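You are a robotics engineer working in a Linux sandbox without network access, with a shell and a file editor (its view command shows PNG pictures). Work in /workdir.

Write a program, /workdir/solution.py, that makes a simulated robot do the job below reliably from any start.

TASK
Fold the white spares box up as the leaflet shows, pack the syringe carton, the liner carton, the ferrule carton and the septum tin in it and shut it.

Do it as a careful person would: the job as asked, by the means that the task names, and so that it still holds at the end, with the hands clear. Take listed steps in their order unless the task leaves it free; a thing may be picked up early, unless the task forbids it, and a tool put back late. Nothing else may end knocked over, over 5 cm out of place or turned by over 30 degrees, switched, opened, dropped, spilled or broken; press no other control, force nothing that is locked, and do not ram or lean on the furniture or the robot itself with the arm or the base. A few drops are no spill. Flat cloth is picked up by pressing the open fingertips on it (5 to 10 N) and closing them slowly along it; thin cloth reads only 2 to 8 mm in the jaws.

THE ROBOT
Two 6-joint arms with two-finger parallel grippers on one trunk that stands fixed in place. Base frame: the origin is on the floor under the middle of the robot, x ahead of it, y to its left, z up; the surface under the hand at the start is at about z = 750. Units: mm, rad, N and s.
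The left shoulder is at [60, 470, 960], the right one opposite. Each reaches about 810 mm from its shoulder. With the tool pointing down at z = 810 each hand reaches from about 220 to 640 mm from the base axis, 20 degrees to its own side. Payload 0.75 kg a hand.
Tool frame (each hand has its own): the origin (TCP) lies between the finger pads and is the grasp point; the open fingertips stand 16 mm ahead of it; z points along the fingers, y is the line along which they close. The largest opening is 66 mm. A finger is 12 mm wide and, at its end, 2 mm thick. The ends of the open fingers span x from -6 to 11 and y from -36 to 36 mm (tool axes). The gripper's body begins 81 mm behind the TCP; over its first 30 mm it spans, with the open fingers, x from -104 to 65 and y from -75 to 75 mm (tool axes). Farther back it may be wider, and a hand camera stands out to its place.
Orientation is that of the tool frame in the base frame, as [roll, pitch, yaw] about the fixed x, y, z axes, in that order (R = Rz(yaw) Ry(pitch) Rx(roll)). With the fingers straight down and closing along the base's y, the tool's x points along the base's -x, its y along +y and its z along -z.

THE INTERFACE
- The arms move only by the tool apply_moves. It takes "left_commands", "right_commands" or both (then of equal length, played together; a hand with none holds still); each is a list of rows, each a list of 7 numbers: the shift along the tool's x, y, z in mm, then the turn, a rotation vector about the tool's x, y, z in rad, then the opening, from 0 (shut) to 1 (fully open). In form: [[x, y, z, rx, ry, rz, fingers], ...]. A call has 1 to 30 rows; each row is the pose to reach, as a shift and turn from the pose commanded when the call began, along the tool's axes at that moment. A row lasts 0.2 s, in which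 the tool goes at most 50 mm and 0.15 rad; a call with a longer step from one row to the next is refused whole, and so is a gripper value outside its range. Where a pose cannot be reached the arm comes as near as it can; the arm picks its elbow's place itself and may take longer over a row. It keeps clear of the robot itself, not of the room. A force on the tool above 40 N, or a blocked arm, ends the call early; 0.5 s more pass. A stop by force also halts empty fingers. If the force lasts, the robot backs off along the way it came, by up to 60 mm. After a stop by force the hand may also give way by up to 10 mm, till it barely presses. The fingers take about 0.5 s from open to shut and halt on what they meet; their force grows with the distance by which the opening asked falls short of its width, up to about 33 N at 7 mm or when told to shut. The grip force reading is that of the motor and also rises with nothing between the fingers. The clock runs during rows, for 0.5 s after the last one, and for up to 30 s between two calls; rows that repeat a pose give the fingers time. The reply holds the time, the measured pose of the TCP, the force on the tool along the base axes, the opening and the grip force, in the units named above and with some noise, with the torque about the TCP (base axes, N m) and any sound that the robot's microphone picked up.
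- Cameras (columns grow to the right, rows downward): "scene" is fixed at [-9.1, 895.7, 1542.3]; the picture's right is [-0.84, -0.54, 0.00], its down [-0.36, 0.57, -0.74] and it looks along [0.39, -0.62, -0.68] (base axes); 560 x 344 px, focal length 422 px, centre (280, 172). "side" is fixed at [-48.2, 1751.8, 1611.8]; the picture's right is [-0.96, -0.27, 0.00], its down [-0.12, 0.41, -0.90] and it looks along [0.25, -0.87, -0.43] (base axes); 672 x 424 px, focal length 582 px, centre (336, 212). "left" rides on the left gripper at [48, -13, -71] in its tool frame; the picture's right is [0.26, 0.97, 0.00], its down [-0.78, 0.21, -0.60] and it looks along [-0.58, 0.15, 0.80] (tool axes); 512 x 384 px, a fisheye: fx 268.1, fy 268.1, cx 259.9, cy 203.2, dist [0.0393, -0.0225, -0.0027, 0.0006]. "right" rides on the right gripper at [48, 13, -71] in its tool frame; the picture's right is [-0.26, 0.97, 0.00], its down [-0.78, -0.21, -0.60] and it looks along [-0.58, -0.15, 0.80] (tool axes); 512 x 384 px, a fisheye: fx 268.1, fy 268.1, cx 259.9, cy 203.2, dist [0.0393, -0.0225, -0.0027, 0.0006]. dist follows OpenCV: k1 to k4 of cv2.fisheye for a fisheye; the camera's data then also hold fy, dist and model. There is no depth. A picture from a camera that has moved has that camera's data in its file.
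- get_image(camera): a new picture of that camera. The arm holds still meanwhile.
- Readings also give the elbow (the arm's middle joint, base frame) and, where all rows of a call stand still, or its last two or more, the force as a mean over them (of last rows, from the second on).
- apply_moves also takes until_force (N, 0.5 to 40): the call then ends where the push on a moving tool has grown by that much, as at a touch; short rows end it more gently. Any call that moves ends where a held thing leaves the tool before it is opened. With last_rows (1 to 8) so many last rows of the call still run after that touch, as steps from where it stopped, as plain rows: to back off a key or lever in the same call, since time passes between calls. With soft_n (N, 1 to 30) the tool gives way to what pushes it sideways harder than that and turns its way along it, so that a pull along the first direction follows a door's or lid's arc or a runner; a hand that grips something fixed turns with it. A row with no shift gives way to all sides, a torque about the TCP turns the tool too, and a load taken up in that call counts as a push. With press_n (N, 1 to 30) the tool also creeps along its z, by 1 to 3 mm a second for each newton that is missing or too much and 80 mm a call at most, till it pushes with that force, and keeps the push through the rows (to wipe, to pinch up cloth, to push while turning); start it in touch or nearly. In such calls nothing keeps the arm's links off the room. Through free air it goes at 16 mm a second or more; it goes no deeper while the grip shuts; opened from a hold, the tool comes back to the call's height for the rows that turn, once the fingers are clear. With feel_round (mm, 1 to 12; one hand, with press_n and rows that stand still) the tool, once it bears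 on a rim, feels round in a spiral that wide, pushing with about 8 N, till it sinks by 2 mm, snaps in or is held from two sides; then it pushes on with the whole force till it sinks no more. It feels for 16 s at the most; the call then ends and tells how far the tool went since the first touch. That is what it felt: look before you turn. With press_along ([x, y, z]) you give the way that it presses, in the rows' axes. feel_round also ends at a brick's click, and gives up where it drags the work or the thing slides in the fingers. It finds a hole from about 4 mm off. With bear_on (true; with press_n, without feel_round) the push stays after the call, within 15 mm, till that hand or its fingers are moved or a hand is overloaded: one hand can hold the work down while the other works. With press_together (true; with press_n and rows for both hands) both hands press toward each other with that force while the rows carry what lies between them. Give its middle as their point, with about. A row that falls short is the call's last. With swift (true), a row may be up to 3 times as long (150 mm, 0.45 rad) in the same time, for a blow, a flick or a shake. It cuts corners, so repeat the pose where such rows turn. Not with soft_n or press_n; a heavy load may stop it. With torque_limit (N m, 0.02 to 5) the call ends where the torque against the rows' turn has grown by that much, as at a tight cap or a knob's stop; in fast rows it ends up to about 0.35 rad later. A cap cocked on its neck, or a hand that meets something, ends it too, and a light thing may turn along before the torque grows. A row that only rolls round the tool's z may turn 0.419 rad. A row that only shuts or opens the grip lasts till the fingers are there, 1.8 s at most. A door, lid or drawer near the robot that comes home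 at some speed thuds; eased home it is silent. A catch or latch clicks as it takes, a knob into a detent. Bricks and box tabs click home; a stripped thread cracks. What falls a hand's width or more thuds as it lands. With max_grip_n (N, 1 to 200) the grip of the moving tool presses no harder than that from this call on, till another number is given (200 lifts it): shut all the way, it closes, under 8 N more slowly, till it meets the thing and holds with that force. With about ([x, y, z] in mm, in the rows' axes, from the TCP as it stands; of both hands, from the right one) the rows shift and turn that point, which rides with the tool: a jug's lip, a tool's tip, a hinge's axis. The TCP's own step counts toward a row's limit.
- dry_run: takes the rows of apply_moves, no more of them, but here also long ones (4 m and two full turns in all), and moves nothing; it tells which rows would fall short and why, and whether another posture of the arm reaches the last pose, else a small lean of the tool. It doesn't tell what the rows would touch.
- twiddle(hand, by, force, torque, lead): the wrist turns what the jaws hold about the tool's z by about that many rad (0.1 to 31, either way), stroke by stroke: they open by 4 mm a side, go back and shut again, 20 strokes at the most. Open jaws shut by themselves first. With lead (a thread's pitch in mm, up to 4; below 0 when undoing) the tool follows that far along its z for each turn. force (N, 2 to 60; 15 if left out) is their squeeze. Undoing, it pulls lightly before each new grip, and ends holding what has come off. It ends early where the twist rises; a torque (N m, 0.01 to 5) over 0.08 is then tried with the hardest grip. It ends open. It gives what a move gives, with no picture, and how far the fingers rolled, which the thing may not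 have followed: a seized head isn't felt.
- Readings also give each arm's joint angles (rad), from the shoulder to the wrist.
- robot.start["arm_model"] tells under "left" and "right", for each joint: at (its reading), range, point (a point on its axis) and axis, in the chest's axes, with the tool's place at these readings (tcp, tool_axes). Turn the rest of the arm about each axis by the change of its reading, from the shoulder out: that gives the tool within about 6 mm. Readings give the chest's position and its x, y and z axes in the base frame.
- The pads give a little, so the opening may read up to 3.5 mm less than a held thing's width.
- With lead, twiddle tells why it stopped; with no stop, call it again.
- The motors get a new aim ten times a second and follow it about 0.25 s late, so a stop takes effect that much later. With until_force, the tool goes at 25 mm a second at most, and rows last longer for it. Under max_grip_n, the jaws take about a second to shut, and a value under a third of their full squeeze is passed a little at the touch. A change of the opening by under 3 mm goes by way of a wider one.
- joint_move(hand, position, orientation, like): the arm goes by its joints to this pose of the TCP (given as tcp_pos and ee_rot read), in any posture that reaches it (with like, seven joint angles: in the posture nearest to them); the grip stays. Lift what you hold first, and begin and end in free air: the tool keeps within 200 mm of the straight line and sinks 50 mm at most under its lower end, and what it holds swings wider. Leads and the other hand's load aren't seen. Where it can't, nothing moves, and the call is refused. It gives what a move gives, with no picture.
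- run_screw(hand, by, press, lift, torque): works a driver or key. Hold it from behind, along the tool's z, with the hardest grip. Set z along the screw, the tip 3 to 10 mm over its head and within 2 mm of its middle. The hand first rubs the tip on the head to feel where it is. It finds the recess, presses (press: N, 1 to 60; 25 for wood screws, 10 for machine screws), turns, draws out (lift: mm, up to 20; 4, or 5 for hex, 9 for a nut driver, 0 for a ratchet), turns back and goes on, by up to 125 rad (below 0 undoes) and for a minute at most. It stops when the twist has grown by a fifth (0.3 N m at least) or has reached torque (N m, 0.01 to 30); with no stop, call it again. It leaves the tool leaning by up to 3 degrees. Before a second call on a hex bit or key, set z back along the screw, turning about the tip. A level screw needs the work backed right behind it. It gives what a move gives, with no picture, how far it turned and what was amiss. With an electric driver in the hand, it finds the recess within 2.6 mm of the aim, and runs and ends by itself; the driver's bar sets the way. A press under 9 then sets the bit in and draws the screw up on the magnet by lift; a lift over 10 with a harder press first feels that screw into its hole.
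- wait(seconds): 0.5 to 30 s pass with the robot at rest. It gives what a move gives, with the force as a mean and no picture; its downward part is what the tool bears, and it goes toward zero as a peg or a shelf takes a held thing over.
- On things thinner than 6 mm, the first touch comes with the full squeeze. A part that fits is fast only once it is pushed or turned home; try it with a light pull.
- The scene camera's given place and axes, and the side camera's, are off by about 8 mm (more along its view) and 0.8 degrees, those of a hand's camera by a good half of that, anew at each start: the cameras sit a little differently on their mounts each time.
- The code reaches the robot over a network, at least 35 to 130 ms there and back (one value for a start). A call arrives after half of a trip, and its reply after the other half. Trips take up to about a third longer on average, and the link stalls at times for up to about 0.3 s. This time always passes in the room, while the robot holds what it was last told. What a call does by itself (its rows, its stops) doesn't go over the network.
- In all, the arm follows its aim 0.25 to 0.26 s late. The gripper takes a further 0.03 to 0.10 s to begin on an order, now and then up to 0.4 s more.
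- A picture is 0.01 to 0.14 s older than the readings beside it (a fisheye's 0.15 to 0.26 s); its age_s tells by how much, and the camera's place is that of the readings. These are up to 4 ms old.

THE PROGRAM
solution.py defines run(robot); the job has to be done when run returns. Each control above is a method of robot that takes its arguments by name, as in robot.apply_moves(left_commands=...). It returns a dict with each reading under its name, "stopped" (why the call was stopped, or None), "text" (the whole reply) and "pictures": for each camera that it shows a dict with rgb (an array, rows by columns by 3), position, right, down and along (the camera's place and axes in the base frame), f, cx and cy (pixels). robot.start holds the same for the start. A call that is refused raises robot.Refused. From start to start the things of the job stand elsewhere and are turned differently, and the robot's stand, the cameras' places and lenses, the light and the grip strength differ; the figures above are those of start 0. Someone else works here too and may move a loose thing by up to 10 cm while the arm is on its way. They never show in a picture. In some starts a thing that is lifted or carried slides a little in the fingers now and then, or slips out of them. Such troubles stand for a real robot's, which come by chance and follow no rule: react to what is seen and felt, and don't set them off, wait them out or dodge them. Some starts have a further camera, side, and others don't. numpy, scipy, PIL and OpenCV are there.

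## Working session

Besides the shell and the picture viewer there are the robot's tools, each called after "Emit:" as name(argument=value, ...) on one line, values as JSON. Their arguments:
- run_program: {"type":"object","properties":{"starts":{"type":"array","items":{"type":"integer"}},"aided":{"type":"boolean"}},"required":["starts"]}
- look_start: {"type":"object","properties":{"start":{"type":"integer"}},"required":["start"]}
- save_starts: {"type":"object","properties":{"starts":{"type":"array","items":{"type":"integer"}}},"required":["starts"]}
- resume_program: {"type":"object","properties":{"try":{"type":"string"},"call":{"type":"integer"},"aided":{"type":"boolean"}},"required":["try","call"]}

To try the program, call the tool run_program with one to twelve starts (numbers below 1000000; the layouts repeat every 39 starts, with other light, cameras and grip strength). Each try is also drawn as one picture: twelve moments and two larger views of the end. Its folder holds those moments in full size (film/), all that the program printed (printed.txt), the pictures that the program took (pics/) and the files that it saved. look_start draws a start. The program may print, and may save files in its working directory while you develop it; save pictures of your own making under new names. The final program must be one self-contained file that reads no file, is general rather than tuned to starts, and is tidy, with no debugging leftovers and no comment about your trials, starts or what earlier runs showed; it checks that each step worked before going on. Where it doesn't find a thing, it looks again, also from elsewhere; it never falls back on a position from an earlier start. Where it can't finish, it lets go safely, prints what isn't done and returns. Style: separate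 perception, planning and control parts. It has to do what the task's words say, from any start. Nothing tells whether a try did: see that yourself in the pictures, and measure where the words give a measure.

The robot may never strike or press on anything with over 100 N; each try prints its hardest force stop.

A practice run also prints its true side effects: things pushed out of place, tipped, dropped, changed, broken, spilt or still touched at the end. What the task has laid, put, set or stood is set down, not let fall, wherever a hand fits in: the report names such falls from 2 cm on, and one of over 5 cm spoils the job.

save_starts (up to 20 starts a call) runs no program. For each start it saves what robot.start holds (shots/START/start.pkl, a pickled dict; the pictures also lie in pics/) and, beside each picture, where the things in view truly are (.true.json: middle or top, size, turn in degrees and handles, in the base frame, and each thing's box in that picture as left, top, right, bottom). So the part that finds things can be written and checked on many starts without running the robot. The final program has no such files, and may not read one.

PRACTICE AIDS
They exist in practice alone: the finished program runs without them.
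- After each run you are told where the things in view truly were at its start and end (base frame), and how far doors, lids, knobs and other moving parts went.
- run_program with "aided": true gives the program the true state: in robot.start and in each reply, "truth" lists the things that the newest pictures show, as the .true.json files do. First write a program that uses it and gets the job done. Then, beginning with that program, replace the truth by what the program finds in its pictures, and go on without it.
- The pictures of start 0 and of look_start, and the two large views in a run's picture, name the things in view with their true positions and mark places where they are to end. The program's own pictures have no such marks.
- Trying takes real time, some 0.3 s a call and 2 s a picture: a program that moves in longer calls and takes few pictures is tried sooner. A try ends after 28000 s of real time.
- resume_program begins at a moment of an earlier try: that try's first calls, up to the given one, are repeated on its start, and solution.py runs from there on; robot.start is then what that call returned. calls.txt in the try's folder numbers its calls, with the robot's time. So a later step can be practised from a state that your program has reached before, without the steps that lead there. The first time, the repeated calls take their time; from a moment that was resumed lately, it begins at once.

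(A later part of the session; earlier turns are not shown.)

Emit:
run_program(starts=[3,7,42,46,81,85,120,124], aided=true)

```text
start 3: the program ran to its end; ended at 327 s after 241 calls; force stops 0; side effects: none; picture: runs/066_start3/film.png
truly, at the start (base frame, mm): white spares box middle [389.0, 211.0, 751.0], turned -4.0 degrees; syringe carton middle [431.0, -115.0, 764.0], turned -83.0 degrees; white spares box inside top [389.0, 213.0, 753.0], turned -4.0 degrees; liner carton middle [350.0, -112.0, 763.0], turned -88.0 degrees; ferrule carton middle [264.0, -87.0, 763.0], turned -81.0 degrees; septum tin middle [271.0, -173.0, 764.0], turned -85.0 degrees; white spares box front wall middle [381.0, 103.0, 751.0], turned to -0.0 degrees (shut 90.0, open 0.0); white spares box left front ear middle [264.0, 112.0, 751.0], turned to -0.0 degrees (shut 90.0, open 0.0); white spares box wall top middle [379.0, 74.0, 751.0], turned to -0.0 degrees (shut 90.0, open 0.0); white spares box left side middle [271.0, 219.0, 751.0], turned to 0.0 degrees (shut 90.0, open 0.0); white spares box inner wall middle [377.0, 44.0, 751.0], turned to -0.0 degrees (shut 90.0, open 0.0); grey picking tray middle [343.0, -122.0, 756.0], turned -85.0 degrees; white spares box right front ear middle [499.0, 96.0, 751.0], turned to -0.0 degrees (shut 90.0, open 0.0); white spares box right side middle [507.0, 204.0, 751.0], turned to 0.0 degrees (shut 90.0, open 0.0); white spares box back wall middle [396.0, 319.0, 751.0], turned to -0.0 degrees (shut 90.0, open 0.0); white spares box left back ear middle [278.0, 327.0, 751.0], turned to 0.0 degrees (shut 90.0, open 0.0)
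truly, at the end (base frame, mm): white spares box middle [382.0, 198.0, 752.0], turned -1.0 degrees; syringe carton middle [431.0, -115.0, 764.0], turned -83.0 degrees; white spares box inside top [382.0, 200.0, 753.0], turned -1.0 degrees; liner carton middle [350.0, -112.0, 763.0], turned -88.0 degrees; ferrule carton middle [264.0, -87.0, 763.0], turned -81.0 degrees; septum tin middle [271.0, -173.0, 764.0], turned -85.0 degrees; white spares box right side middle [497.0, 195.0, 764.0], turned to 27.6 degrees (shut 90.0, open 0.0); vial cap middle [604.0, 150.0, 782.0], turned -90.0 degrees; white spares box right front ear middle [494.0, 88.0, 764.0], turned to 0.3 degrees (shut 90.0, open 0.0); white spares box right back ear middle [500.0, 303.0, 764.0], turned to 0.2 degrees (shut 90.0, open 0.0); vial cap middle [604.0, 107.0, 782.0], turned -90.0 degrees; vial cap middle [647.0, 150.0, 782.0], turned -90.0 degrees; sample vial middle [647.0, 150.0, 768.0], turned -90.0 degrees; vial cap middle [604.0, 49.0, 782.0], turned -90.0 degrees; preparation rack middle [640.0, 100.0, 761.0], turned -90.0 degrees; sample vial middle [604.0, 49.0, 768.0], turned -90.0 degrees
truly, parts that move: white spares box front wall turns from 90 (shut) to 0 (open) degrees: -0 at the start, -0 to 0.6 on the way, 0.3 at the end; white spares box left front ear turns from 90 (shut) to 0 (open) degrees: -0 at the start, -0 to 0.5 on the way, 0.5 at the end; white spares box wall top turns from 90 (shut) to 0 (open) degrees: -0 at the start, -0 to -0 on the way, 0 at the end; white spares box left side turns from 90 (shut) to 0 (open) degrees: 0 at the start, 0 to 0.7 on the way, 0.7 at the end; white spares box inner wall turns from 90 (shut) to 0 (open) degrees: -0 at the start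, -0 to -0 on the way, 0 at the end; white spares box right front ear turns from 90 (shut) to 0 (open) degrees: -0 at the start, -0 to 0.3 on the way, 0.3 at the end; white spares box right side turns from 90 (shut) to 0 (open) degrees: 0 at the start, 0 to 57.2 on the way, 27.6 at the end; white spares box back wall turns from 90 (shut) to 0 (open) degrees: -0 at the start, -0.3 to 0.1 on the way, 0.1 at the end

start 7: the program ran to its end; ended at 402 s after 295 calls; force stops 2, the hardest at 45 N; side effects: none; picture: runs/066_start7/film.png
truly, at the start (base frame, mm): white spares box middle [377.0, 279.0, 751.0], turned 0.0 degrees; syringe carton middle [330.0, -60.0, 764.0], turned 101.0 degrees; white spares box inside top [377.0, 281.0, 753.0], turned 0.0 degrees; liner carton middle [411.0, -57.0, 763.0], turned 96.0 degrees; ferrule carton middle [499.0, -76.0, 763.0], turned 103.0 degrees; septum tin middle [485.0, 10.0, 764.0], turned 99.0 degrees; grey picking tray middle [417.0, -46.0, 756.0], turned 99.0 degrees; white spares box inner wall middle [376.0, 111.0, 751.0], turned to -0.0 degrees (shut 90.0, open 0.0); white spares box wall top middle [376.0, 141.0, 751.0], turned to -0.0 degrees (shut 90.0, open 0.0); headspace cap middle [605.0, -64.0, 821.0], turned -90.0 degrees; white spares box front wall middle [377.0, 171.0, 751.0], turned to -0.0 degrees (shut 90.0, open 0.0); headspace cap middle [613.0, -12.0, 821.0], turned -90.0 degrees; headspace cap middle [605.0, 40.0, 821.0], turned -90.0 degrees; white spares box back wall middle [378.0, 387.0, 751.0], turned to -0.0 degrees (shut 90.0, open 0.0); white spares box left front ear middle [259.0, 172.0, 751.0], turned to -0.0 degrees (shut 90.0, open 0.0); headspace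 vial middle [605.0, -64.0, 787.0], turned -90.0 degrees
truly, at the end (base frame, mm): white spares box middle [406.0, 243.0, 752.0], turned 6.0 degrees; syringe carton middle [332.0, -63.0, 764.0], turned 99.0 degrees; white spares box inside top [406.0, 245.0, 753.0], turned 6.0 degrees; liner carton middle [413.0, -63.0, 763.0], turned 94.0 degrees; ferrule carton middle [500.0, -84.0, 763.0], turned 101.0 degrees; septum tin middle [489.0, 3.0, 764.0], turned 97.0 degrees; white spares box right side middle [522.0, 254.0, 762.0], turned to 23.0 degrees (shut 90.0, open 0.0); vial cap middle [615.0, 200.0, 782.0], turned -88.0 degrees; sample vial middle [615.0, 200.0, 768.0], turned -88.0 degrees; white spares box right back ear middle [511.0, 361.0, 762.0], turned to 0.4 degrees (shut 90.0, open 0.0); white spares box right front ear middle [532.0, 147.0, 762.0], turned to 0.4 degrees (shut 90.0, open 0.0); vial cap middle [615.0, 157.0, 782.0], turned -88.0 degrees; vial cap middle [658.0, 201.0, 782.0], turned -89.0 degrees; sample vial middle [615.0, 157.0, 768.0], turned -88.0 degrees; sample vial middle [658.0, 201.0, 768.0], turned -89.0 degrees; vial cap middle [659.0, 143.0, 782.0], turned -89.0 degrees
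truly, parts that move: white spares box inner wall turns from 90 (shut) to 0 (open) degrees: -0 at the start, -0 to 0.2 on the way, 0.2 at the end; white spares box wall top turns from 90 (shut) to 0 (open) degrees: -0 at the start, -0 to 0.3 on the way, 0.3 at the end; white spares box front wall turns from 90 (shut) to 0 (open) degrees: -0 at the start, -0 to 0.7 on the way, 0.7 at the end; white spares box back wall turns from 90 (shut) to 0 (open) degrees: -0 at the start, -0.3 to 0.2 on the way, 0.2 at the end; white spares box left front ear turns from 90 (shut) to 0 (open) degrees: -0 at the start, -0 to 0.5 on the way, 0.3 at the end; white spares box right side turns from 90 (shut) to 0 (open) degrees: 0 at the start, 0 to 50.3 on the way, 23 at the end; white spares box left side turns from 90 (shut) to 0 (open) degrees: 0 at the start, 0 to 55.5 on the way, 27.8 at the end; white spares box right back ear turns from 90 (shut) to 0 (open) degrees: 0 at the start, 0 to 0.5 on the way, 0.4 at the end

start 42: the program ran to its end; ended at 402 s after 290 calls; force stops 3, the hardest at 40 N; side effects: none; picture: runs/066_start42/film.png
truly, at the start (base frame, mm): white spares box middle [389.0, 212.0, 751.0], turned -4.0 degrees; syringe carton middle [431.0, -115.0, 764.0], turned -83.0 degrees; white spares box inside top [389.0, 213.0, 753.0], turned -4.0 degrees; liner carton middle [350.0, -112.0, 763.0], turned -88.0 degrees; ferrule carton middle [264.0, -87.0, 763.0], turned -81.0 degrees; septum tin middle [271.0, -173.0, 764.0], turned -85.0 degrees; grey picking tray middle [343.0, -122.0, 756.0], turned -85.0 degrees; white spares box left front ear middle [264.0, 112.0, 751.0], turned to -0.0 degrees (shut 90.0, open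 0.0); white spares box wall top middle [379.0, 74.0, 751.0], turned to -0.0 degrees (shut 90.0, open 0.0); white spares box front wall middle [381.0, 103.0, 751.0], turned to -0.0 degrees (shut 90.0, open 0.0); white spares box inner wall middle [377.0, 44.0, 751.0], turned to -0.0 degrees (shut 90.0, open 0.0); white spares box left side middle [271.0, 219.0, 751.0], turned to 0.0 degrees (shut 90.0, open 0.0); headspace cap middle [605.0, -114.0, 821.0], turned -90.0 degrees; headspace cap middle [613.0, -62.0, 821.0], turned -90.0 degrees; headspace vial middle [605.0, -114.0, 787.0], turned -90.0 degrees; headspace cap middle [605.0, -10.0, 821.0], turned -90.0 degrees
truly, at the end (base frame, mm): white spares box middle [377.0, 210.0, 751.0], turned 5.0 degrees; syringe carton middle [431.0, -115.0, 764.0], turned -83.0 degrees; white spares box inside top [377.0, 212.0, 753.0], turned 5.0 degrees; liner carton middle [350.0, -112.0, 763.0], turned -88.0 degrees; ferrule carton middle [264.0, -87.0, 763.0], turned -81.0 degrees; septum tin middle [271.0, -173.0, 764.0], turned -85.0 degrees; white spares box right side middle [493.0, 220.0, 762.0], turned to 23.2 degrees (shut 90.0, open 0.0); vial cap middle [604.0, 150.0, 782.0], turned -90.0 degrees; white spares box right front ear middle [502.0, 113.0, 762.0], turned to 0.3 degrees (shut 90.0, open 0.0); white spares box right back ear middle [483.0, 327.0, 762.0], turned to 0.2 degrees (shut 90.0, open 0.0); sample vial middle [604.0, 150.0, 768.0], turned -90.0 degrees; vial cap middle [604.0, 107.0, 782.0], turned -90.0 degrees; sample vial middle [604.0, 107.0, 768.0], turned -90.0 degrees; white spares box front wall middle [386.0, 102.0, 752.0], turned to 0.5 degrees (shut 90.0, open 0.0); vial cap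 middle [647.0, 93.0, 782.0], turned -90.0 degrees; preparation rack middle [640.0, 100.0, 761.0], turned -90.0 degrees
truly, parts that move: white spares box left front ear turns from 90 (shut) to 0 (open) degrees: -0 at the start, -0 to 0.3 on the way, 0.2 at the end; white spares box wall top turns from 90 (shut) to 0 (open) degrees: -0 at the start, -0.1 to 0.1 on the way, -0.1 at the end; white spares box front wall turns from 90 (shut) to 0 (open) degrees: -0 at the start, -0 to 0.7 on the way, 0.5 at the end; white spares box inner wall turns from 90 (shut) to 0 (open) degrees: -0 at the start, -0 to 0.1 on the way, -0 at the end; white spares box left side turns from 90 (shut) to 0 (open) degrees: 0 at the start, 0 to 56 on the way, 28.2 at the end; white spares box back wall turns from 90 (shut) to 0 (open) degrees: -0 at the start, -0.4 to 0.2 on the way, -0 at the end; white spares box left back ear turns from 90 (shut) to 0 (open) degrees: 0 at the start, 0 to 0.3 on the way, 0.2 at the end; white spares box lid turns from 90 (shut) to 0 (open) degrees: 0 at the start, -0.2 to 0.3 on the way, 0 at the end

start 46: the program ran to its end; ended at 347 s after 246 calls; force stops 1, the hardest at 40 N; side effects: none; picture: runs/066_start46/film.png
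truly, at the start (base frame, mm): white spares box middle [377.0, 279.0, 751.0], turned 0.0 degrees; syringe carton middle [330.0, -60.0, 764.0], turned 101.0 degrees; white spares box inside top [377.0, 281.0, 753.0], turned 0.0 degrees; liner carton middle [411.0, -57.0, 763.0], turned 96.0 degrees; ferrule carton middle [499.0, -76.0, 763.0], turned 103.0 degrees; septum tin middle [485.0, 10.0, 764.0], turned 99.0 degrees; grey picking tray middle [417.0, -46.0, 756.0], turned 99.0 degrees; white spares box back wall middle [378.0, 387.0, 751.0], turned to -0.0 degrees (shut 90.0, open 0.0); white spares box right back ear middle [496.0, 386.0, 751.0], turned to 0.0 degrees (shut 90.0, open 0.0); white spares box right side middle [495.0, 278.0, 751.0], turned to 0.0 degrees (shut 90.0, open 0.0); white spares box inner wall middle [376.0, 111.0, 751.0], turned to -0.0 degrees (shut 90.0, open 0.0); headspace cap middle [605.0, -64.0, 821.0], turned -90.0 degrees; white spares box lid middle [378.0, 490.0, 751.0], turned to 0.0 degrees (shut 90.0, open 0.0); white spares box right lid wing middle [485.0, 493.0, 751.0], turned to 0.0 degrees (shut 90.0, open 0.0); headspace cap middle [613.0, -12.0, 821.0], turned -90.0 degrees; white spares box left back ear middle [260.0, 387.0, 751.0], turned to 0.0 degrees (shut 90.0, open 0.0)
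truly, at the end (base frame, mm): white spares box middle [392.0, 225.0, 752.0], turned 2.0 degrees; syringe carton middle [332.0, -73.0, 764.0], turned 96.0 degrees; white spares box inside top [392.0, 227.0, 753.0], turned 2.0 degrees; liner carton middle [413.0, -76.0, 763.0], turned 91.0 degrees; ferrule carton middle [499.0, -100.0, 763.0], turned 98.0 degrees; septum tin middle [492.0, -13.0, 764.0], turned 95.0 degrees; white spares box right side middle [508.0, 229.0, 761.0], turned to 21.3 degrees (shut 90.0, open 0.0); vial cap middle [604.0, 200.0, 782.0], turned -90.0 degrees; sample vial middle [604.0, 200.0, 768.0], turned -90.0 degrees; vial cap middle [604.0, 157.0, 782.0], turned -90.0 degrees; sample vial middle [604.0, 157.0, 768.0], turned -90.0 degrees; white spares box right back ear middle [505.0, 336.0, 761.0], turned to 0.5 degrees (shut 90.0, open 0.0); white spares box right front ear middle [512.0, 122.0, 761.0], turned to 0.3 degrees (shut 90.0, open 0.0); vial cap middle [647.0, 200.0, 782.0], turned -90.0 degrees; sample vial middle [647.0, 200.0, 768.0], turned -90.0 degrees; vial cap middle [647.0, 143.0, 782.0], turned -90.0 degrees
truly, parts that move: white spares box back wall turns from 90 (shut) to 0 (open) degrees: -0 at the start, -0.4 to 0.1 on the way, 0.1 at the end; white spares box right back ear turns from 90 (shut) to 0 (open) degrees: 0 at the start, 0 to 0.5 on the way, 0.5 at the end; white spares box right side turns from 90 (shut) to 0 (open) degrees: 0 at the start, 0 to 50.8 on the way, 21.3 at the end; white spares box inner wall turns from 90 (shut) to 0 (open) degrees: -0 at the start, -0 to 0.1 on the way, 0.1 at the end; white spares box lid turns from 90 (shut) to 0 (open) degrees: 0 at the start, -0.2 to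 0.4 on the way, -0 at the end; white spares box right lid wing turns from 90 (shut) to 0 (open) degrees: 0 at the start, 0 to 50.6 on the way, 26.3 at the end; white spares box left back ear turns from 90 (shut) to 0 (open) degrees: 0 at the start, 0 to 0.4 on the way, 0.3 at the end; white spares box left side turns from 90 (shut) to 0 (open) degrees: 0 at the start, 0 to 54.2 on the way, 27 at the end

start 81: the program ran to its end; ended at 267 s after 194 calls; force stops 1, the hardest at 43 N; side effects: none; picture: runs/066_start81/film.png
truly, at the start (base frame, mm): white spares box middle [389.0, 211.0, 751.0], turned -4.0 degrees; syringe carton middle [431.0, -115.0, 764.0], turned -83.0 degrees; white spares box inside top [389.0, 213.0, 753.0], turned -4.0 degrees; liner carton middle [350.0, -112.0, 763.0], turned -88.0 degrees; ferrule carton middle [264.0, -87.0, 763.0], turned -81.0 degrees; septum tin middle [271.0, -173.0, 764.0], turned -85.0 degrees; grey picking tray middle [343.0, -122.0, 756.0], turned -85.0 degrees; white spares box left front ear middle [264.0, 112.0, 751.0], turned to -0.0 degrees (shut 90.0, open 0.0); white spares box wall top middle [379.0, 74.0, 751.0], turned to -0.0 degrees (shut 90.0, open 0.0); white spares box front wall middle [381.0, 103.0, 751.0], turned to -0.0 degrees (shut 90.0, open 0.0); white spares box inner wall middle [377.0, 44.0, 751.0], turned to -0.0 degrees (shut 90.0, open 0.0); white spares box left side middle [271.0, 219.0, 751.0], turned to 0.0 degrees (shut 90.0, open 0.0); headspace cap middle [605.0, -114.0, 821.0], turned -90.0 degrees; white spares box right front ear middle [499.0, 96.0, 751.0], turned to -0.0 degrees (shut 90.0, open 0.0); headspace cap middle [613.0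, -62.0, 821.0], turned -90.0 degrees; white spares box left back ear middle [278.0, 327.0, 751.0], turned to 0.0 degrees (shut 90.0, open 0.0)
truly, at the end (base frame, mm): white spares box middle [395.0, 227.0, 752.0], turned -2.0 degrees; syringe carton middle [431.0, -115.0, 764.0], turned -83.0 degrees; white spares box inside top [395.0, 229.0, 753.0], turned -2.0 degrees; liner carton middle [350.0, -112.0, 763.0], turned -88.0 degrees; ferrule carton middle [264.0, -87.0, 763.0], turned -81.0 degrees; septum tin middle [271.0, -173.0, 764.0], turned -85.0 degrees; white spares box right side middle [510.0, 223.0, 764.0], turned to 27.5 degrees (shut 90.0, open 0.0); white spares box right front ear middle [506.0, 116.0, 764.0], turned to 0.3 degrees (shut 90.0, open 0.0); white spares box right back ear middle [514.0, 331.0, 764.0], turned to 0.5 degrees (shut 90.0, open 0.0); vial cap middle [604.0, 107.0, 782.0], turned -90.0 degrees; sample vial middle [604.0, 107.0, 768.0], turned -90.0 degrees; white spares box front wall middle [391.0, 119.0, 752.0], turned to 0.1 degrees (shut 90.0, open 0.0); white spares box back wall middle [399.0, 336.0, 752.0], turned to -0.0 degrees (shut 90.0, open 0.0); preparation rack middle [640.0, 100.0, 761.0], turned -90.0 degrees; vial cap middle [604.0, 49.0, 782.0], turned -90.0 degrees; white spares box wall top middle [390.0, 89.0, 752.0], turned to -0.0 degrees (shut 90.0, open 0.0)
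truly, parts that move: white spares box left front ear turns from 90 (shut) to 0 (open) degrees: -0 at the start, -0 to 0.1 on the way, 0.1 at the end; white spares box wall top turns from 90 (shut) to 0 (open) degrees: -0 at the start, -0 to -0 on the way, -0 at the end; white spares box front wall turns from 90 (shut) to 0 (open) degrees: -0 at the start, -0 to 0.2 on the way, 0.1 at the end; white spares box inner wall turns from 90 (shut) to 0 (open) degrees: -0 at the start, -0 to -0 on the way, 0 at the end; white spares box left side turns from 90 (shut) to 0 (open) degrees: 0 at the start, 0 to 47.4 on the way, 22.4 at the end; white spares box right front ear turns from 90 (shut) to 0 (open) degrees: -0 at the start, -0 to 0.3 on the way, 0.3 at the end; white spares box left back ear turns from 90 (shut) to 0 (open) degrees: 0 at the start, 0 to 0.3 on the way, 0.1 at the end; white spares box back wall turns from 90 (shut) to 0 (open) degrees: -0 at the start, -0.3 to 0.1 on the way, -0 at the end

start 85: the program ran to its end; ended at 320 s after 244 calls; force stops 4, the hardest at 51 N; side effects: none; picture: runs/066_start85/film.png
truly, at the start (base frame, mm): white spares box middle [377.0, 279.0, 751.0], turned 0.0 degrees; syringe carton middle [330.0, -60.0, 764.0], turned 101.0 degrees; white spares box inside top [377.0, 281.0, 753.0], turned 0.0 degrees; liner carton middle [411.0, -57.0, 763.0], turned 96.0 degrees; ferrule carton middle [499.0, -76.0, 763.0], turned 103.0 degrees; septum tin middle [485.0, 10.0, 764.0], turned 99.0 degrees; white spares box front wall middle [377.0, 171.0, 751.0], turned to -0.0 degrees (shut 90.0, open 0.0); white spares box wall top middle [376.0, 141.0, 751.0], turned to -0.0 degrees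 (shut 90.0, open 0.0); white spares box right side middle [495.0, 278.0, 751.0], turned to 0.0 degrees (shut 90.0, open 0.0); white spares box right front ear middle [495.0, 171.0, 751.0], turned to -0.0 degrees (shut 90.0, open 0.0); grey picking tray middle [417.0, -46.0, 756.0], turned 99.0 degrees; white spares box inner wall middle [376.0, 111.0, 751.0], turned to -0.0 degrees (shut 90.0, open 0.0); white spares box left side middle [259.0, 279.0, 751.0], turned to 0.0 degrees (shut 90.0, open 0.0); white spares box back wall middle [378.0, 387.0, 751.0], turned to -0.0 degrees (shut 90.0, open 0.0); white spares box left front ear middle [259.0, 172.0, 751.0], turned to -0.0 degrees (shut 90.0, open 0.0); vial cap middle [604.0, 200.0, 782.0], turned -90.0 degrees
truly, at the end (base frame, mm): white spares box middle [373.0, 279.0, 752.0], turned 1.0 degrees; syringe carton middle [330.0, -60.0, 764.0], turned 101.0 degrees; white spares box inside top [373.0, 281.0, 753.0], turned 1.0 degrees; liner carton middle [411.0, -57.0, 763.0], turned 96.0 degrees; ferrule carton middle [499.0, -76.0, 763.0], turned 103.0 degrees; septum tin middle [485.0, 10.0, 764.0], turned 99.0 degrees; white spares box right side middle [489.0, 282.0, 762.0], turned to 24.2 degrees (shut 90.0, open 0.0); white spares box right front ear middle [492.0, 175.0, 763.0], turned to 0.4 degrees (shut 90.0, open 0.0); white spares box right back ear middle [486.0, 390.0, 763.0], turned to 0.4 degrees (shut 90.0, open 0.0); vial cap middle [604.0, 200.0, 782.0], turned -90.0 degrees; vial cap middle [604.0, 157.0, 782.0], turned -90.0 degrees; sample vial middle [604.0, 157.0, 768.0], turned -90.0 degrees; white spares box front wall middle [376.0, 171.0, 752.0], turned to 0.3 degrees (shut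 90.0, open 0.0); white spares box back wall middle [371.0, 387.0, 752.0], turned to -0.0 degrees (shut 90.0, open 0.0); preparation rack middle [640.0, 150.0, 761.0], turned -90.0 degrees; white spares box wall top middle [377.0, 141.0, 752.0], turned to -0.0 degrees (shut 90.0, open 0.0)
truly, parts that move: white spares box front wall turns from 90 (shut) to 0 (open) degrees: -0 at the start, -0 to 0.6 on the way, 0.3 at the end; white spares box wall top turns from 90 (shut) to 0 (open) degrees: -0 at the start, -0 to -0 on the way, -0 at the end; white spares box right side turns from 90 (shut) to 0 (open) degrees: 0 at the start, 0 to 54.8 on the way, 24.2 at the end; white spares box right front ear turns from 90 (shut) to 0 (open) degrees: -0 at the start, -0 to 0.4 on the way, 0.4 at the end; white spares box inner wall turns from 90 (shut) to 0 (open) degrees: -0 at the start, -0 to -0 on the way, 0 at the end; white spares box left side turns from 90 (shut) to 0 (open) degrees: 0 at the start, 0 to 45.3 on the way, 21.2 at the end; white spares box back wall turns from 90 (shut) to 0 (open) degrees: -0 at the start, -0.3 to 0.2 on the way, -0 at the end; white spares box left front ear turns from 90 (shut) to 0 (open) degrees: -0 at the start, -0 to 0.3 on the way, 0.3 at the end

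start 120: the program ran to its end; ended at 272 s after 208 calls; force stops 2, the hardest at 45 N; side effects: none; picture: runs/066_start120/film.png
truly, at the start (base frame, mm): white spares box middle [389.0, 211.0, 751.0], turned -4.0 degrees; syringe carton middle [431.0, -115.0, 764.0], turned -83.0 degrees; white spares box inside top [389.0, 213.0, 753.0], turned -4.0 degrees; liner carton middle [350.0, -112.0, 763.0], turned -88.0 degrees; ferrule carton middle [264.0, -87.0, 763.0], turned -81.0 degrees; septum tin middle [271.0, -173.0, 764.0], turned -85.0 degrees; grey picking tray middle [343.0, -122.0, 756.0], turned -85.0 degrees; white spares box left front ear middle [264.0, 112.0, 751.0], turned to -0.0 degrees (shut 90.0, open 0.0); white spares box wall top middle [379.0, 74.0, 751.0], turned to -0.0 degrees (shut 90.0, open 0.0); white spares box front wall middle [381.0, 103.0, 751.0], turned to -0.0 degrees (shut 90.0, open 0.0); white spares box inner wall middle [377.0, 44.0, 751.0], turned to -0.0 degrees (shut 90.0, open 0.0); white spares box left side middle [271.0, 219.0, 751.0], turned to 0.0 degrees (shut 90.0, open 0.0); headspace cap middle [605.0, -114.0, 821.0], turned -90.0 degrees; headspace cap middle [613.0, -62.0, 821.0], turned -90.0 degrees; headspace cap middle [605.0, -10.0, 821.0], turned -90.0 degrees; headspace vial middle [605.0, -114.0, 787.0], turned -90.0 degrees
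truly, at the end (base frame, mm): white spares box middle [395.0, 218.0, 751.0], turned -3.0 degrees; syringe carton middle [431.0, -115.0, 764.0], turned -83.0 degrees; white spares box inside top [395.0, 219.0, 753.0], turned -3.0 degrees; liner carton middle [350.0, -112.0, 763.0], turned -88.0 degrees; ferrule carton middle [264.0, -87.0, 763.0], turned -81.0 degrees; septum tin middle [271.0, -173.0, 764.0], turned -85.0 degrees; white spares box right side middle [511.0, 211.0, 762.0], turned to 22.9 degrees (shut 90.0, open 0.0); vial cap middle [604.0, 150.0, 782.0], turned -90.0 degrees; white spares box right front ear middle [505.0, 104.0, 762.0], turned to 0.3 degrees (shut 90.0, open 0.0); white spares box right back ear middle [517.0, 319.0, 762.0], turned to 0.4 degrees (shut 90.0, open 0.0); vial cap middle [604.0, 107.0, 782.0], turned -90.0 degrees; sample vial middle [604.0, 107.0, 768.0], turned -90.0 degrees; white spares box front wall middle [389.0, 110.0, 752.0], turned to 0.3 degrees (shut 90.0, open 0.0); preparation rack middle [640.0, 100.0, 761.0], turned -90.0 degrees; white spares box back wall middle [401.0, 326.0, 751.0], turned to 0.0 degrees (shut 90.0, open 0.0); vial cap middle [604.0, 49.0, 782.0], turned -90.0 degrees
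truly, parts that move: white spares box left front ear turns from 90 (shut) to 0 (open) degrees: -0 at the start, -0 to 0.4 on the way, 0.4 at the end; white spares box wall top turns from 90 (shut) to 0 (open) degrees: -0 at the start, -0 to -0 on the way, -0 at the end; white spares box front wall turns from 90 (shut) to 0 (open) degrees: -0 at the start, -0 to 0.5 on the way, 0.3 at the end; white spares box inner wall turns from 90 (shut) to 0 (open) degrees: -0 at the start, -0 to -0 on the way, -0 at the end; white spares box left side turns from 90 (shut) to 0 (open) degrees: 0 at the start, 0 to 55.4 on the way, 23.5 at the end; white spares box back wall turns from 90 (shut) to 0 (open) degrees: -0 at the start, -0.8 to 0.1 on the way, 0 at the end; white spares box left back ear turns from 90 (shut) to 0 (open) degrees: 0 at the start, 0 to 0.4 on the way, 0.3 at the end; white spares box lid turns from 90 (shut) to 0 (open) degrees: 0 at the start, -0.1 to 0.6 on the way, -0 at the end

start 124: the program ran to its end; ended at 291 s after 222 calls; force stops 0; side effects: none; picture: runs/066_start124/film.png
truly, at the start (base frame, mm): white spares box middle [377.0, 279.0, 751.0], turned 0.0 degrees; syringe carton middle [330.0, -60.0, 764.0], turned 101.0 degrees; white spares box inside top [377.0, 281.0, 753.0], turned 0.0 degrees; liner carton middle [411.0, -57.0, 763.0], turned 96.0 degrees; ferrule carton middle [499.0, -75.0, 763.0], turned 103.0 degrees; septum tin middle [485.0, 10.0, 764.0], turned 99.0 degrees; grey picking tray middle [417.0, -46.0, 756.0], turned 99.0 degrees; white spares box inner wall middle [376.0, 111.0, 751.0], turned to -0.0 degrees (shut 90.0, open 0.0); white spares box wall top middle [376.0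, 141.0, 751.0], turned to -0.0 degrees (shut 90.0, open 0.0); white spares box back wall middle [377.0, 387.0, 751.0], turned to -0.0 degrees (shut 90.0, open 0.0); headspace cap middle [605.0, -64.0, 821.0], turned -90.0 degrees; white spares box front wall middle [377.0, 171.0, 751.0], turned to -0.0 degrees (shut 90.0, open 0.0); headspace cap middle [613.0, -12.0, 821.0], turned -90.0 degrees; headspace cap middle [605.0, 40.0, 821.0], turned -90.0 degrees; white spares box right side middle [495.0, 279.0, 751.0], turned to 0.0 degrees (shut 90.0, open 0.0); white spares box right back ear middle [495.0, 386.0, 751.0], turned to 0.0 degrees (shut 90.0, open 0.0)
truly, at the end (base frame, mm): white spares box middle [401.0, 259.0, 752.0], turned 0.0 degrees; syringe carton middle [330.0, -60.0, 764.0], turned 101.0 degrees; white spares box inside top [401.0, 261.0, 753.0], turned 0.0 degrees; liner carton middle [411.0, -57.0, 763.0], turned 96.0 degrees; ferrule carton middle [499.0, -75.0, 763.0], turned 103.0 degrees; septum tin middle [485.0, 10.0, 764.0], turned 99.0 degrees; white spares box right side middle [517.0, 260.0, 762.0], turned to 23.2 degrees (shut 90.0, open 0.0); vial cap middle [604.0, 200.0, 782.0], turned -90.0 degrees; white spares box right front ear middle [517.0, 152.0, 762.0], turned to 0.2 degrees (shut 90.0, open 0.0); white spares box right back ear middle [517.0, 367.0, 762.0], turned to 0.2 degrees (shut 90.0, open 0.0); vial cap middle [604.0, 157.0, 782.0], turned -90.0 degrees; sample vial middle [604.0, 157.0, 768.0], turned -90.0 degrees; vial cap middle [647.0, 143.0, 782.0], turned -90.0 degrees; preparation rack middle [640.0, 150.0, 761.0], turned -90.0 degrees; white spares box front wall middle [402.0, 151.0, 752.0],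 turned to 0.3 degrees (shut 90.0, open 0.0); vial cap middle [604.0, 100.0, 782.0], turned -90.0 degrees
truly, parts that move: white spares box inner wall turns from 90 (shut) to 0 (open) degrees: -0 at the start, -0 to -0 on the way, -0 at the end; white spares box wall top turns from 90 (shut) to 0 (open) degrees: -0 at the start, -0 to -0 on the way, -0 at the end; white spares box back wall turns from 90 (shut) to 0 (open) degrees: -0 at the start, -0.3 to 0.2 on the way, 0.1 at the end; white spares box front wall turns from 90 (shut) to 0 (open) degrees: -0 at the start, -0 to 0.3 on the way, 0.3 at the end; white spares box right side turns from 90 (shut) to 0 (open) degrees: 0 at the start, 0 to 54.7 on the way, 23.2 at the end; white spares box right back ear turns from 90 (shut) to 0 (open) degrees: 0 at the start, 0 to 0.4 on the way, 0.2 at the end; white spares box left side turns from 90 (shut) to 0 (open) degrees: 0 at the start, 0 to 0.6 on the way, 0.2 at the end; white spares box left back ear turns from 90 (shut) to 0 (open) degrees: 0 at the start, 0 to 0.4 on the way, 0.3 at the end
```

```bash
cd /workdir; for s in 3 7 42 46 81 85 120 124; do echo == $s; tail -n +10 runs/066_start$s/more.txt; done
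```

```text
== 3
{}
     4.2/-1.0/-0.6 3.8/-1.0/-0.4 3.0/-1.1/-0.4 2.3/-1.1/-0.3 1.7/-1.1/0.3 1.5/-0.6/0.9 1.6/0.2/1.1
flap 1 R0 [t-1.0 N28 F27 0/-0.6/8 > 14/-32/0 i10,4.4 F6] R14 [t-1.0 N33 F28 14/-1.3/8 > 61/-8/6 i8,3.5 F17 H52] R28
     3.4/-1.5/-1.3 3.2/-1.2/-0.1 2.5/-1.2/-0.1 2.0/-1.2/-0.0 1.4/-1.1/0.7 1.4/-0.6/0.7
wing_l -1 R0 [t-1.6 N19 F18 1/-2.0/8 > 0/-36/0 i14,7.0 F2] R1 [t-1.6 N24 F22 1/-2.3/8 > 0/-33/0 i13,5.8 F4] R1 [t-1.6 N20 F20 1/-1.8/8 > 0/-42/0 i17,7.4 F2] R1 [t-2.2 N16 F14 1/-2.0/8 > 4/-25/0 i10,3.8 F3] R4
     2.9/-2.6/-0.2 2.8/-2.7/-0.2 1.9/-2.7/-0.2 1.3/-2.8/-0.2 0.6/-2.7/-0.2 0.1/-2.7/1.2 0.2/-1.7/1.2
wing_r -1 R0 [t-1.0 N24 F21 2/3.7/8 > 2/-21/0 i5,1.4 F17] R1 [t-1.6 N31 F23 2/3.5/8 > 44/-6/6 i3,1.6 F14 H33] R20
side_l 1 R0 [t-1.6 N20 F18 0/-3.3/8 > 0/-38/0 i15,5.7 F3] R0 [t-1.6 N16 F16 1/-2.2/9 > 0/-33/0 i13,5.0 F3] R0 [t-1.6 N16 F19 0/-2.3/9 > 0/-35/0 i14,5.2 F3] R0 [t-1.0 N20 F21 0/-2.7/9 > 1/-40/0 i16,4.3 F4] R1
side_r 1 R0 [t-1.6 N27 F20 1/0.4/9 > 2/-26/0 i6,1.8 F16] R3 [t-1.6 N34 F23 3/0.5/8 > 39/-2/7 i3,2.5 F18 H40] R18 [t-1.6 N33 F22 18/-0.8/8 > 57/-5/7 i3,1.9 F19 H54] R28
== 7
{}
     3.1/-2.0/-0.9 2.6/-2.0/-0.5 2.0/-2.0/-0.6 1.2/-2.1/-0.4 0.9/-2.2/0.2 0.8/-1.5/1.0
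flap 1 R0 [t-1.6 N24 F27 0/0.8/8 > 0/-35/0 i11,4.6 F5] R0 [t-1.6 N25 F28 0/0.4/8 > 1/-35/0 i11,3.9 F5] R1 [t-1.6 N24 F28 1/0.6/8 > 0/-34/0 i11,4.2 F5] R0 [t-1.6 N23 F31 1/-0.2/8 > 0/-37/0 i12,4.1 F4] R0
     5.8/0.4/-0.6 4.9/0.2/-0.3 4.1/0.2/-0.3 3.4/0.2/-0.2 2.8/0.1/-0.2 2.6/0.5/1.0 2.5/1.3/1.0
wing_l 1 R1 [t-1.0 N16 F27 1/-0.4/8 > 0/-30/0 i11,5.4 F4] R1 [t-1.0 N16 F28 1/-3.1/8 > 0/-32/0 i13,5.1 F4] R1 TR stopped in row 4 (left hand): the force on the tool passed its limit a R1 [t-1.6 N16 F22 1/-1.1/9 > 0/-31/0 i10,6.0 F3] R0
     3.9/-1.5/-0.2 3.8/-1.5/-0.3 2.9/-1.6/-0.4 2.0/-1.5/-0.4 1.9/-1.6/-0.2 1.7/-0.7/1.3
wing_r 1 R1 [t-1.6 N21 F24 1/3.0/9 > 0/-41/0 i10,3.4 F10] R0 [t-1.6 N19 F22 1/1.2/8 > 1/-47/0 i13,3.6 F7] R1 [t-1.6 N22 F24 1/2.5/8 > 3/-53/0 i15,4.0 F4] R3 [t-1.6 N19 F23 3/1.8/8 > 43/-6/5 i6,4.1 F13 H18] R16
side_l 1 R0 TR stopped in row 2 (left hand): the force on the tool passed its limit a R0 [t-1.6 N16 F17 1/-3.5/9 > 5/-30/0 i10,5.4 F3] R5 [t-1.6 N16 F19 5/-1.2/9 > 45/-6/4 i4,4.8 F14 H40] R18 [t-1.6 N16 F17 18/-3.3/8 > 56/-12/3 i6,5.1 F11 H56] R28
side_r -1 R0 [t-1.6 N23 F21 1/0.3/9 > 0/-25/0 i6,2.9 F16] R0 [t-1.0 N28 F24 1/1.2/8 > 0/-30/0 i6,2.6 F15] R1 [t-1.6 N33 F22 2/-0.5/8 > 37/-3/8 i3,3.1 F19 H32] R13 [t-1.6 N31 F20 13/-2.0/8 > 50/-5/8 i3,3.2 F17 H44] R23
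== 42
{'force': 14, 'want': 27}
     3.4/-2.0/-0.8 2.9/-1.8/-0.4 1.9/-1.7/-0.6 1.5/-1.7/-0.7 1.0/-1.7/0.8 1.0/-1.2/1.1
flap 1 R0 [t-1.6 N37 F29 0/1.2/13 > 0/-48/0 i16,4.1 F4] R0 [t-1.6 N35 F28 1/-0.4/13 > 0/-57/0 i21,7.1 F2] R0 [t-1.0 N34 F32 1/1.1/12 > 0/-44/0 i16,4.1 F4] R1 [t-1.0 N40 F36 1/0.8/13 > 0/-44/0 i15,3.4 F6] R0
     4.1/-0.9/-1.5 3.3/-0.8/-0.4 2.3/-1.0/-0.1 1.9/-1.0/-0.4 1.5/-1.1/0.6 1.8/-0.1/0.8
wing_l -1 R0 [t-1.6 N16 F20 1/-2.1/12 > 0/-44/0 i17,9.4 F3] R1 [t-1.6 N16 F20 1/-1.5/13 > 0/-44/0 i17,9.8 F3] R0 [t-1.6 N16 F25 1/-2.9/13 > 0/-40/0 i15,7.6 F3] R0 TR stopped in row 2 (left hand): the force on the tool passed its limit a R0
     2.3/-2.9/-0.6 1.8/-3.1/-0.6 1.4/-3.1/-0.5 0.5/-2.9/-0.5 0.3/-2.9/0.3 0.2/-1.9/1.5
wing_r -1 R0 [t-1.6 N39 F29 1/3.8/12 > 0/-61/0 i13,1.6 F14] R1 [t-2.2 N42 F26 2/2.8/12 > 18/-36/0 i6,1.5 F16] R18 [t-2.2 N43 F26 19/0.3/12 > 59/-9/6 i4,1.7 F12 H51] R28
side_l -1 R0 [t-1.0 N29 F20 0/-2.0/12 > 0/-52/0 i22,7.4 F4] R0 [t-2.2 N32 F23 0/-2.6/13 > 4/-32/0 i14,2.7 F3] R5 [t-1.6 N29 F25 5/-3.1/13 > 39/-9/13 i7,2.3 F21 H40] R18 TR stopped in row 2 (left hand): the force on the tool passed its limit a R28
side_r 1 R0 [t-1.6 N44 F26 1/1.4/13 > 38/-3/12 i3,1.2 F22 H38] R15 TR stopped in row 1 (left hand): the force on the tool passed its limit a R23
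== 46
{'force': 14, 'want': 27}
     2.8/-2.5/-0.9 2.0/-2.4/-0.8 1.8/-2.3/-0.9 0.8/-2.4/-0.2 0.6/-2.1/1.1 0.6/-1.7/1.1
flap 1 R0 [t-1.6 N30 F31 0/-0.5/12 > 0/-57/17 i20,6.2 F3] R1 [t-1.6 N43 F33 1/-0.3/13 > 0/-48/0 i16,3.8 F5] R0 [t-2.2 N30 F24 1/0.4/14 > 17/-29/0 i10,3.9 F6] R17 [t-1.6 N31 F30 17/-0.2/12 > 54/-16/3 i9,3.8 F16 H54] R27
     4.3/-0.9/-1.0 3.6/-1.0/-0.2 2.7/-1.1/-0.2 1.9/-1.1/-0.2 1.4/-1.1/0.2 1.4/-0.4/0.9
wing_l -1 R1 [t-1.6 N16 F20 1/-0.9/13 > 13/-20/0 i7,4.2 F4] R13 [t-1.6 N16 F22 14/-2.9/12 > 42/-12/12 i6,3.3 F14 H42] R21
     4.1/-1.3/-0.5 3.9/-1.3/-0.6 3.3/-1.2/-0.6 2.5/-1.3/-0.6 2.0/-1.3/-0.5 1.9/-0.8/1.4
wing_r 1 R1 [t-1.6 N32 F27 2/2.3/13 > 18/-17/0 i5,3.1 F18] R18 [t-1.6 N34 F28 18/-1.4/12 > 51/-14/4 i6,3.3 F15 H50] R26
side_l 1 R0 [t-1.6 N16 F18 0/-2.9/13 > 0/-38/0 i13,7.6 F3] R0 [t-1.6 N16 F19 0/-2.9/12 > 5/-31/0 i11,5.1 F3] R5 [t-1.6 N24 F23 6/-2.0/13 > 38/-10/13 i6,4.8 F18 H38] R17 TR stopped in row 2 (left hand): the force on the tool passed its limit a R27
side_r -1 R0 [t-1.6 N41 F29 0/0.3/12 > 0/-28/0 i6,2.0 F27] R0 [t-1.6 N44 F28 1/-0.6/13 > 37/-2/12 i3,2.6 F22 H37] R13 [t-1.6 N37 F27 14/-1.1/13 > 51/-5/10 i4,3.0 F19 H44] R21
== 81
{'pn': 16}
     4.0/-1.2/-0.5 3.4/-1.2/-0.5 2.8/-1.1/-0.4 2.3/-1.2/-0.7 1.8/-1.1/0.1 1.6/-0.8/1.2 1.5/-0.1/1.2
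flap 1 R0 [t-1.0 N28 F29 0/0.4/8 > 1/-40/0 i14,3.3 F14] R1 TR stopped in row 2 (left hand): the force on the tool passed its limit a R24
     4.8/-0.3/-1.3 4.2/-0.4/-0.4 3.5/-0.3/-0.3 2.7/-0.4/-0.3 2.5/-0.3/-0.2 2.2/-0.2/0.7 2.0/0.5/0.8
wing_l 1 R1 [t-1.0 N16 F16 1/-0.7/9 > 0/-37/0 i8,3.0 F18] R1 [t-2.2 N16 F15 1/-1.2/9 > 49/-2/10 i0,2.5 F28 H49] R24
     4.1/-1.3/-0.6 3.6/-1.4/-0.3 2.7/-1.7/-0.3 2.1/-1.7/-0.3 1.5/-1.7/0.2 1.4/-1.4/1.3 1.5/-0.1/1.3
wing_r 1 R0 [t-1.0 N23 F24 1/2.8/10 > 0/-60/0 i19,3.2 F6] R1 [t-2.2 N25 F21 1/1.8/9 > 44/-3/8 i4,2.2 F29 H44] R21
side_l 1 R0 [t-1.6 N16 F16 0/-2.7/9 > 6/-22/0 i4,3.4 F17] R6 [t-2.2 N16 F15 6/-3.7/9 > 47/-3/8 i0,3.0 F28 H47] R22
side_r 1 R0 [t-1.6 N30 F21 1/0.3/8 > 0/-19/0 i5,2.2 F22] R0 [t-2.2 N34 F23 1/0.8/9 > 37/-2/8 i4,2.1 F22 H37] R16 [t-1.6 N36 F23 17/-0.6/9 > 55/-5/7 i3,1.8 F20 H55] R28
== 85
{'pn': 16}
     3.9/-1.6/-0.7 3.1/-1.6/-0.5 2.4/-1.6/-0.4 1.8/-1.4/0.0 1.7/-1.2/1.0 1.6/-0.6/1.0
flap 1 R0 [t-1.6 N28 F25 1/0.1/9 > 0/-36/0 i13,3.3 F15] R0 [t-1.6 N21 F24 1/0.2/8 > 0/-37/0 i13,3.4 F16] R0 [t-1.6 N23 F26 1/0.9/9 > 0/-35/0 i12,3.0 F16] R0 [t-1.6 N31 F26 1/1.1/9 > 0/-31/0 i11,3.3 F20] R1
     5.6/0.3/-1.3 5.0/0.3/-0.5 4.1/0.3/-0.5 3.5/0.3/-0.4 2.6/0.2/0.7 2.6/0.5/1.0 2.7/1.3/1.0
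wing_l 1 R0 [t-1.0 N16 F22 1/-1.1/9 > 0/-39/0 i11,4.0 F21] R1 TR stopped in row 2 (left hand): the force on the tool passed its limit a R24
     3.4/-2.0/-0.4 3.0/-2.1/-0.4 2.1/-2.2/-0.4 1.6/-2.2/-0.4 1.1/-1.7/1.1 1.1/-1.2/1.1
wing_r -1 R1 [t-1.6 N22 F22 2/1.8/10 > 3/-41/0 i11,2.6 F11] R3 TR stopped in row 2 (left hand): the force on the tool passed its limit a R20
side_l 1 R0 TR stopped in row 2 (left hand): the force on the tool passed its limit a R4 TR stopped in row 2 (left hand): the force on the tool passed its limit a R21
side_r 1 R0 [t-1.0 N25 F22 1/0.2/9 > 0/-32/0 i6,3.2 F19] R0 [t-1.6 N27 F21 1/0.6/8 > 2/-20/0 i5,3.3 F18] R2 [t-1.6 N24 F21 3/-0.3/9 > 39/-2/8 i3,3.5 F22 H39] R17 [t-1.6 N28 F23 18/-1.7/9 > 55/-5/6 i3,3.8 F17 H48] R24
== 120
{'force': 200, 'want': 24}
     3.6/-1.5/-0.6 3.3/-1.4/-0.5 2.5/-1.5/-0.7 1.6/-1.5/-0.7 1.3/-1.4/1.0 1.4/-1.0/1.1
flap 1 R0 [t-1.6 N32 F26 0/-0.4/17 > 0/-4/0 i5,3.0 F18] R0 [t-1.6 N38 F29 1/0.6/19 > 7/-5/0 i6,2.5 F19] R7 [t-1.0 N33 F28 8/0.2/19 > 56/-4/0 i5,2.5 F19] R24
     4.3/-0.8/-1.4 3.4/-0.8/-0.4 2.9/-0.7/-0.3 2.3/-0.7/-0.3 1.6/-0.5/0.8 1.6/-0.5/0.8 1.6/0.4/0.8
wing_l 1 R0 [t-1.0 N16 F22 0/-3.2/10 > 13/-3/0 i1,2.5 F18] R13 TR stopped in row 2 (left hand): the force on the tool passed its limit a R22
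     4.0/-1.6/-0.3 3.8/-1.6/-0.3 2.8/-1.6/-0.3 1.9/-1.7/-0.3 1.6/-1.7/0.1 1.4/-1.0/1.3
wing_r 1 R0 [t-1.6 N26 F22 2/-1.4/17 > 42/-2/4 i3,2.3 F18 H42] R20 [t-1.6 N30 F22 21/-2.5/13 > 21/-4/0 i2,2.5 F22] R21
side_l 1 R0 [t-2.2 N26 F19 0/-3.8/7 > 2/-4/0 i3,3.1 F16] R3 TR stopped in row 2 (left hand): the force on the tool passed its limit a R16 [t-1.6 N20 F19 17/-4.9/5 > 55/-2/0 i1,3.0 F18] R24
side_r 1 R0 [t-2.2 N34 F22 2/-1.2/17 > 36/-2/9 i3,2.0 F18 H37] R16 [t-1.6 N36 F23 17/-0.5/16 > 54/-4/0 i3,1.8 F21] R23
== 124
{'force': 200, 'want': 24}
     3.1/-2.2/-1.0 2.7/-2.1/-0.4 2.3/-2.2/-0.4 1.3/-2.2/-0.7 0.8/-2.2/0.8 0.7/-1.6/1.2
flap 1 R0 [t-1.6 N31 F28 0/0.7/21 > 0/-5/0 i6,3.2 F21] R0 [t-1.6 N30 F24 2/-0.9/17 > 16/-4/0 i4,3.1 F20] R16 [t-1.6 N33 F29 17/-1.8/13 > 62/-2/0 i4,3.1 F19] R29
     5.1/-0.0/-1.1 4.2/-0.2/-0.2 3.3/-0.1/-0.2 3.0/-0.1/-0.3 2.4/-0.0/0.6 2.4/0.4/0.7
wing_l 1 R0 [t-1.6 N22 F25 1/-1.8/13 > 0/-3/0 i2,3.0 F17] R1 [t-1.0 N16 F25 1/-1.9/13 > 16/-3/0 i0,2.8 F17] R16 [t-1.6 N16 F24 16/-4.1/8 > 55/-1/0 i0,2.5 F18] R25
     3.7/-1.6/-0.5 3.2/-1.7/-0.6 2.8/-1.6/-0.6 2.0/-1.7/-0.7 1.5/-1.7/-0.0 1.4/-1.2/1.3
wing_r 1 R0 [t-1.6 N33 F24 3/-1.7/17 > 43/-2/5 i3,3.1 F18 H43] R20 [t-1.0 N31 F27 21/-0.9/16 > 61/-4/0 i4,2.8 F21] R27
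side_l 1 R0 [t-1.6 N16 F20 1/-3.3/7 > 0/-3/0 i0,3.5 F15] R0 [t-1.6 N16 F23 1/-3.5/7 > 0/-3/0 i1,3.3 F16] R0 [t-1.6 N16 F23 0/-4.1/6 > 0/-3/0 i1,3.8 F16] R0 [t-2.2 N16 F19 0/-3.6/7 > 0/-3/0 i1,3.2 F17] R0
side_r 1 R0 [t-1.6 N27 F23 2/-1.3/16 > 37/-3/7 i4,3.3 F18 H37] R16 [t-1.6 N36 F26 17/-1.0/16 > 55/-4/0 i3,3.0 F23] R23
```

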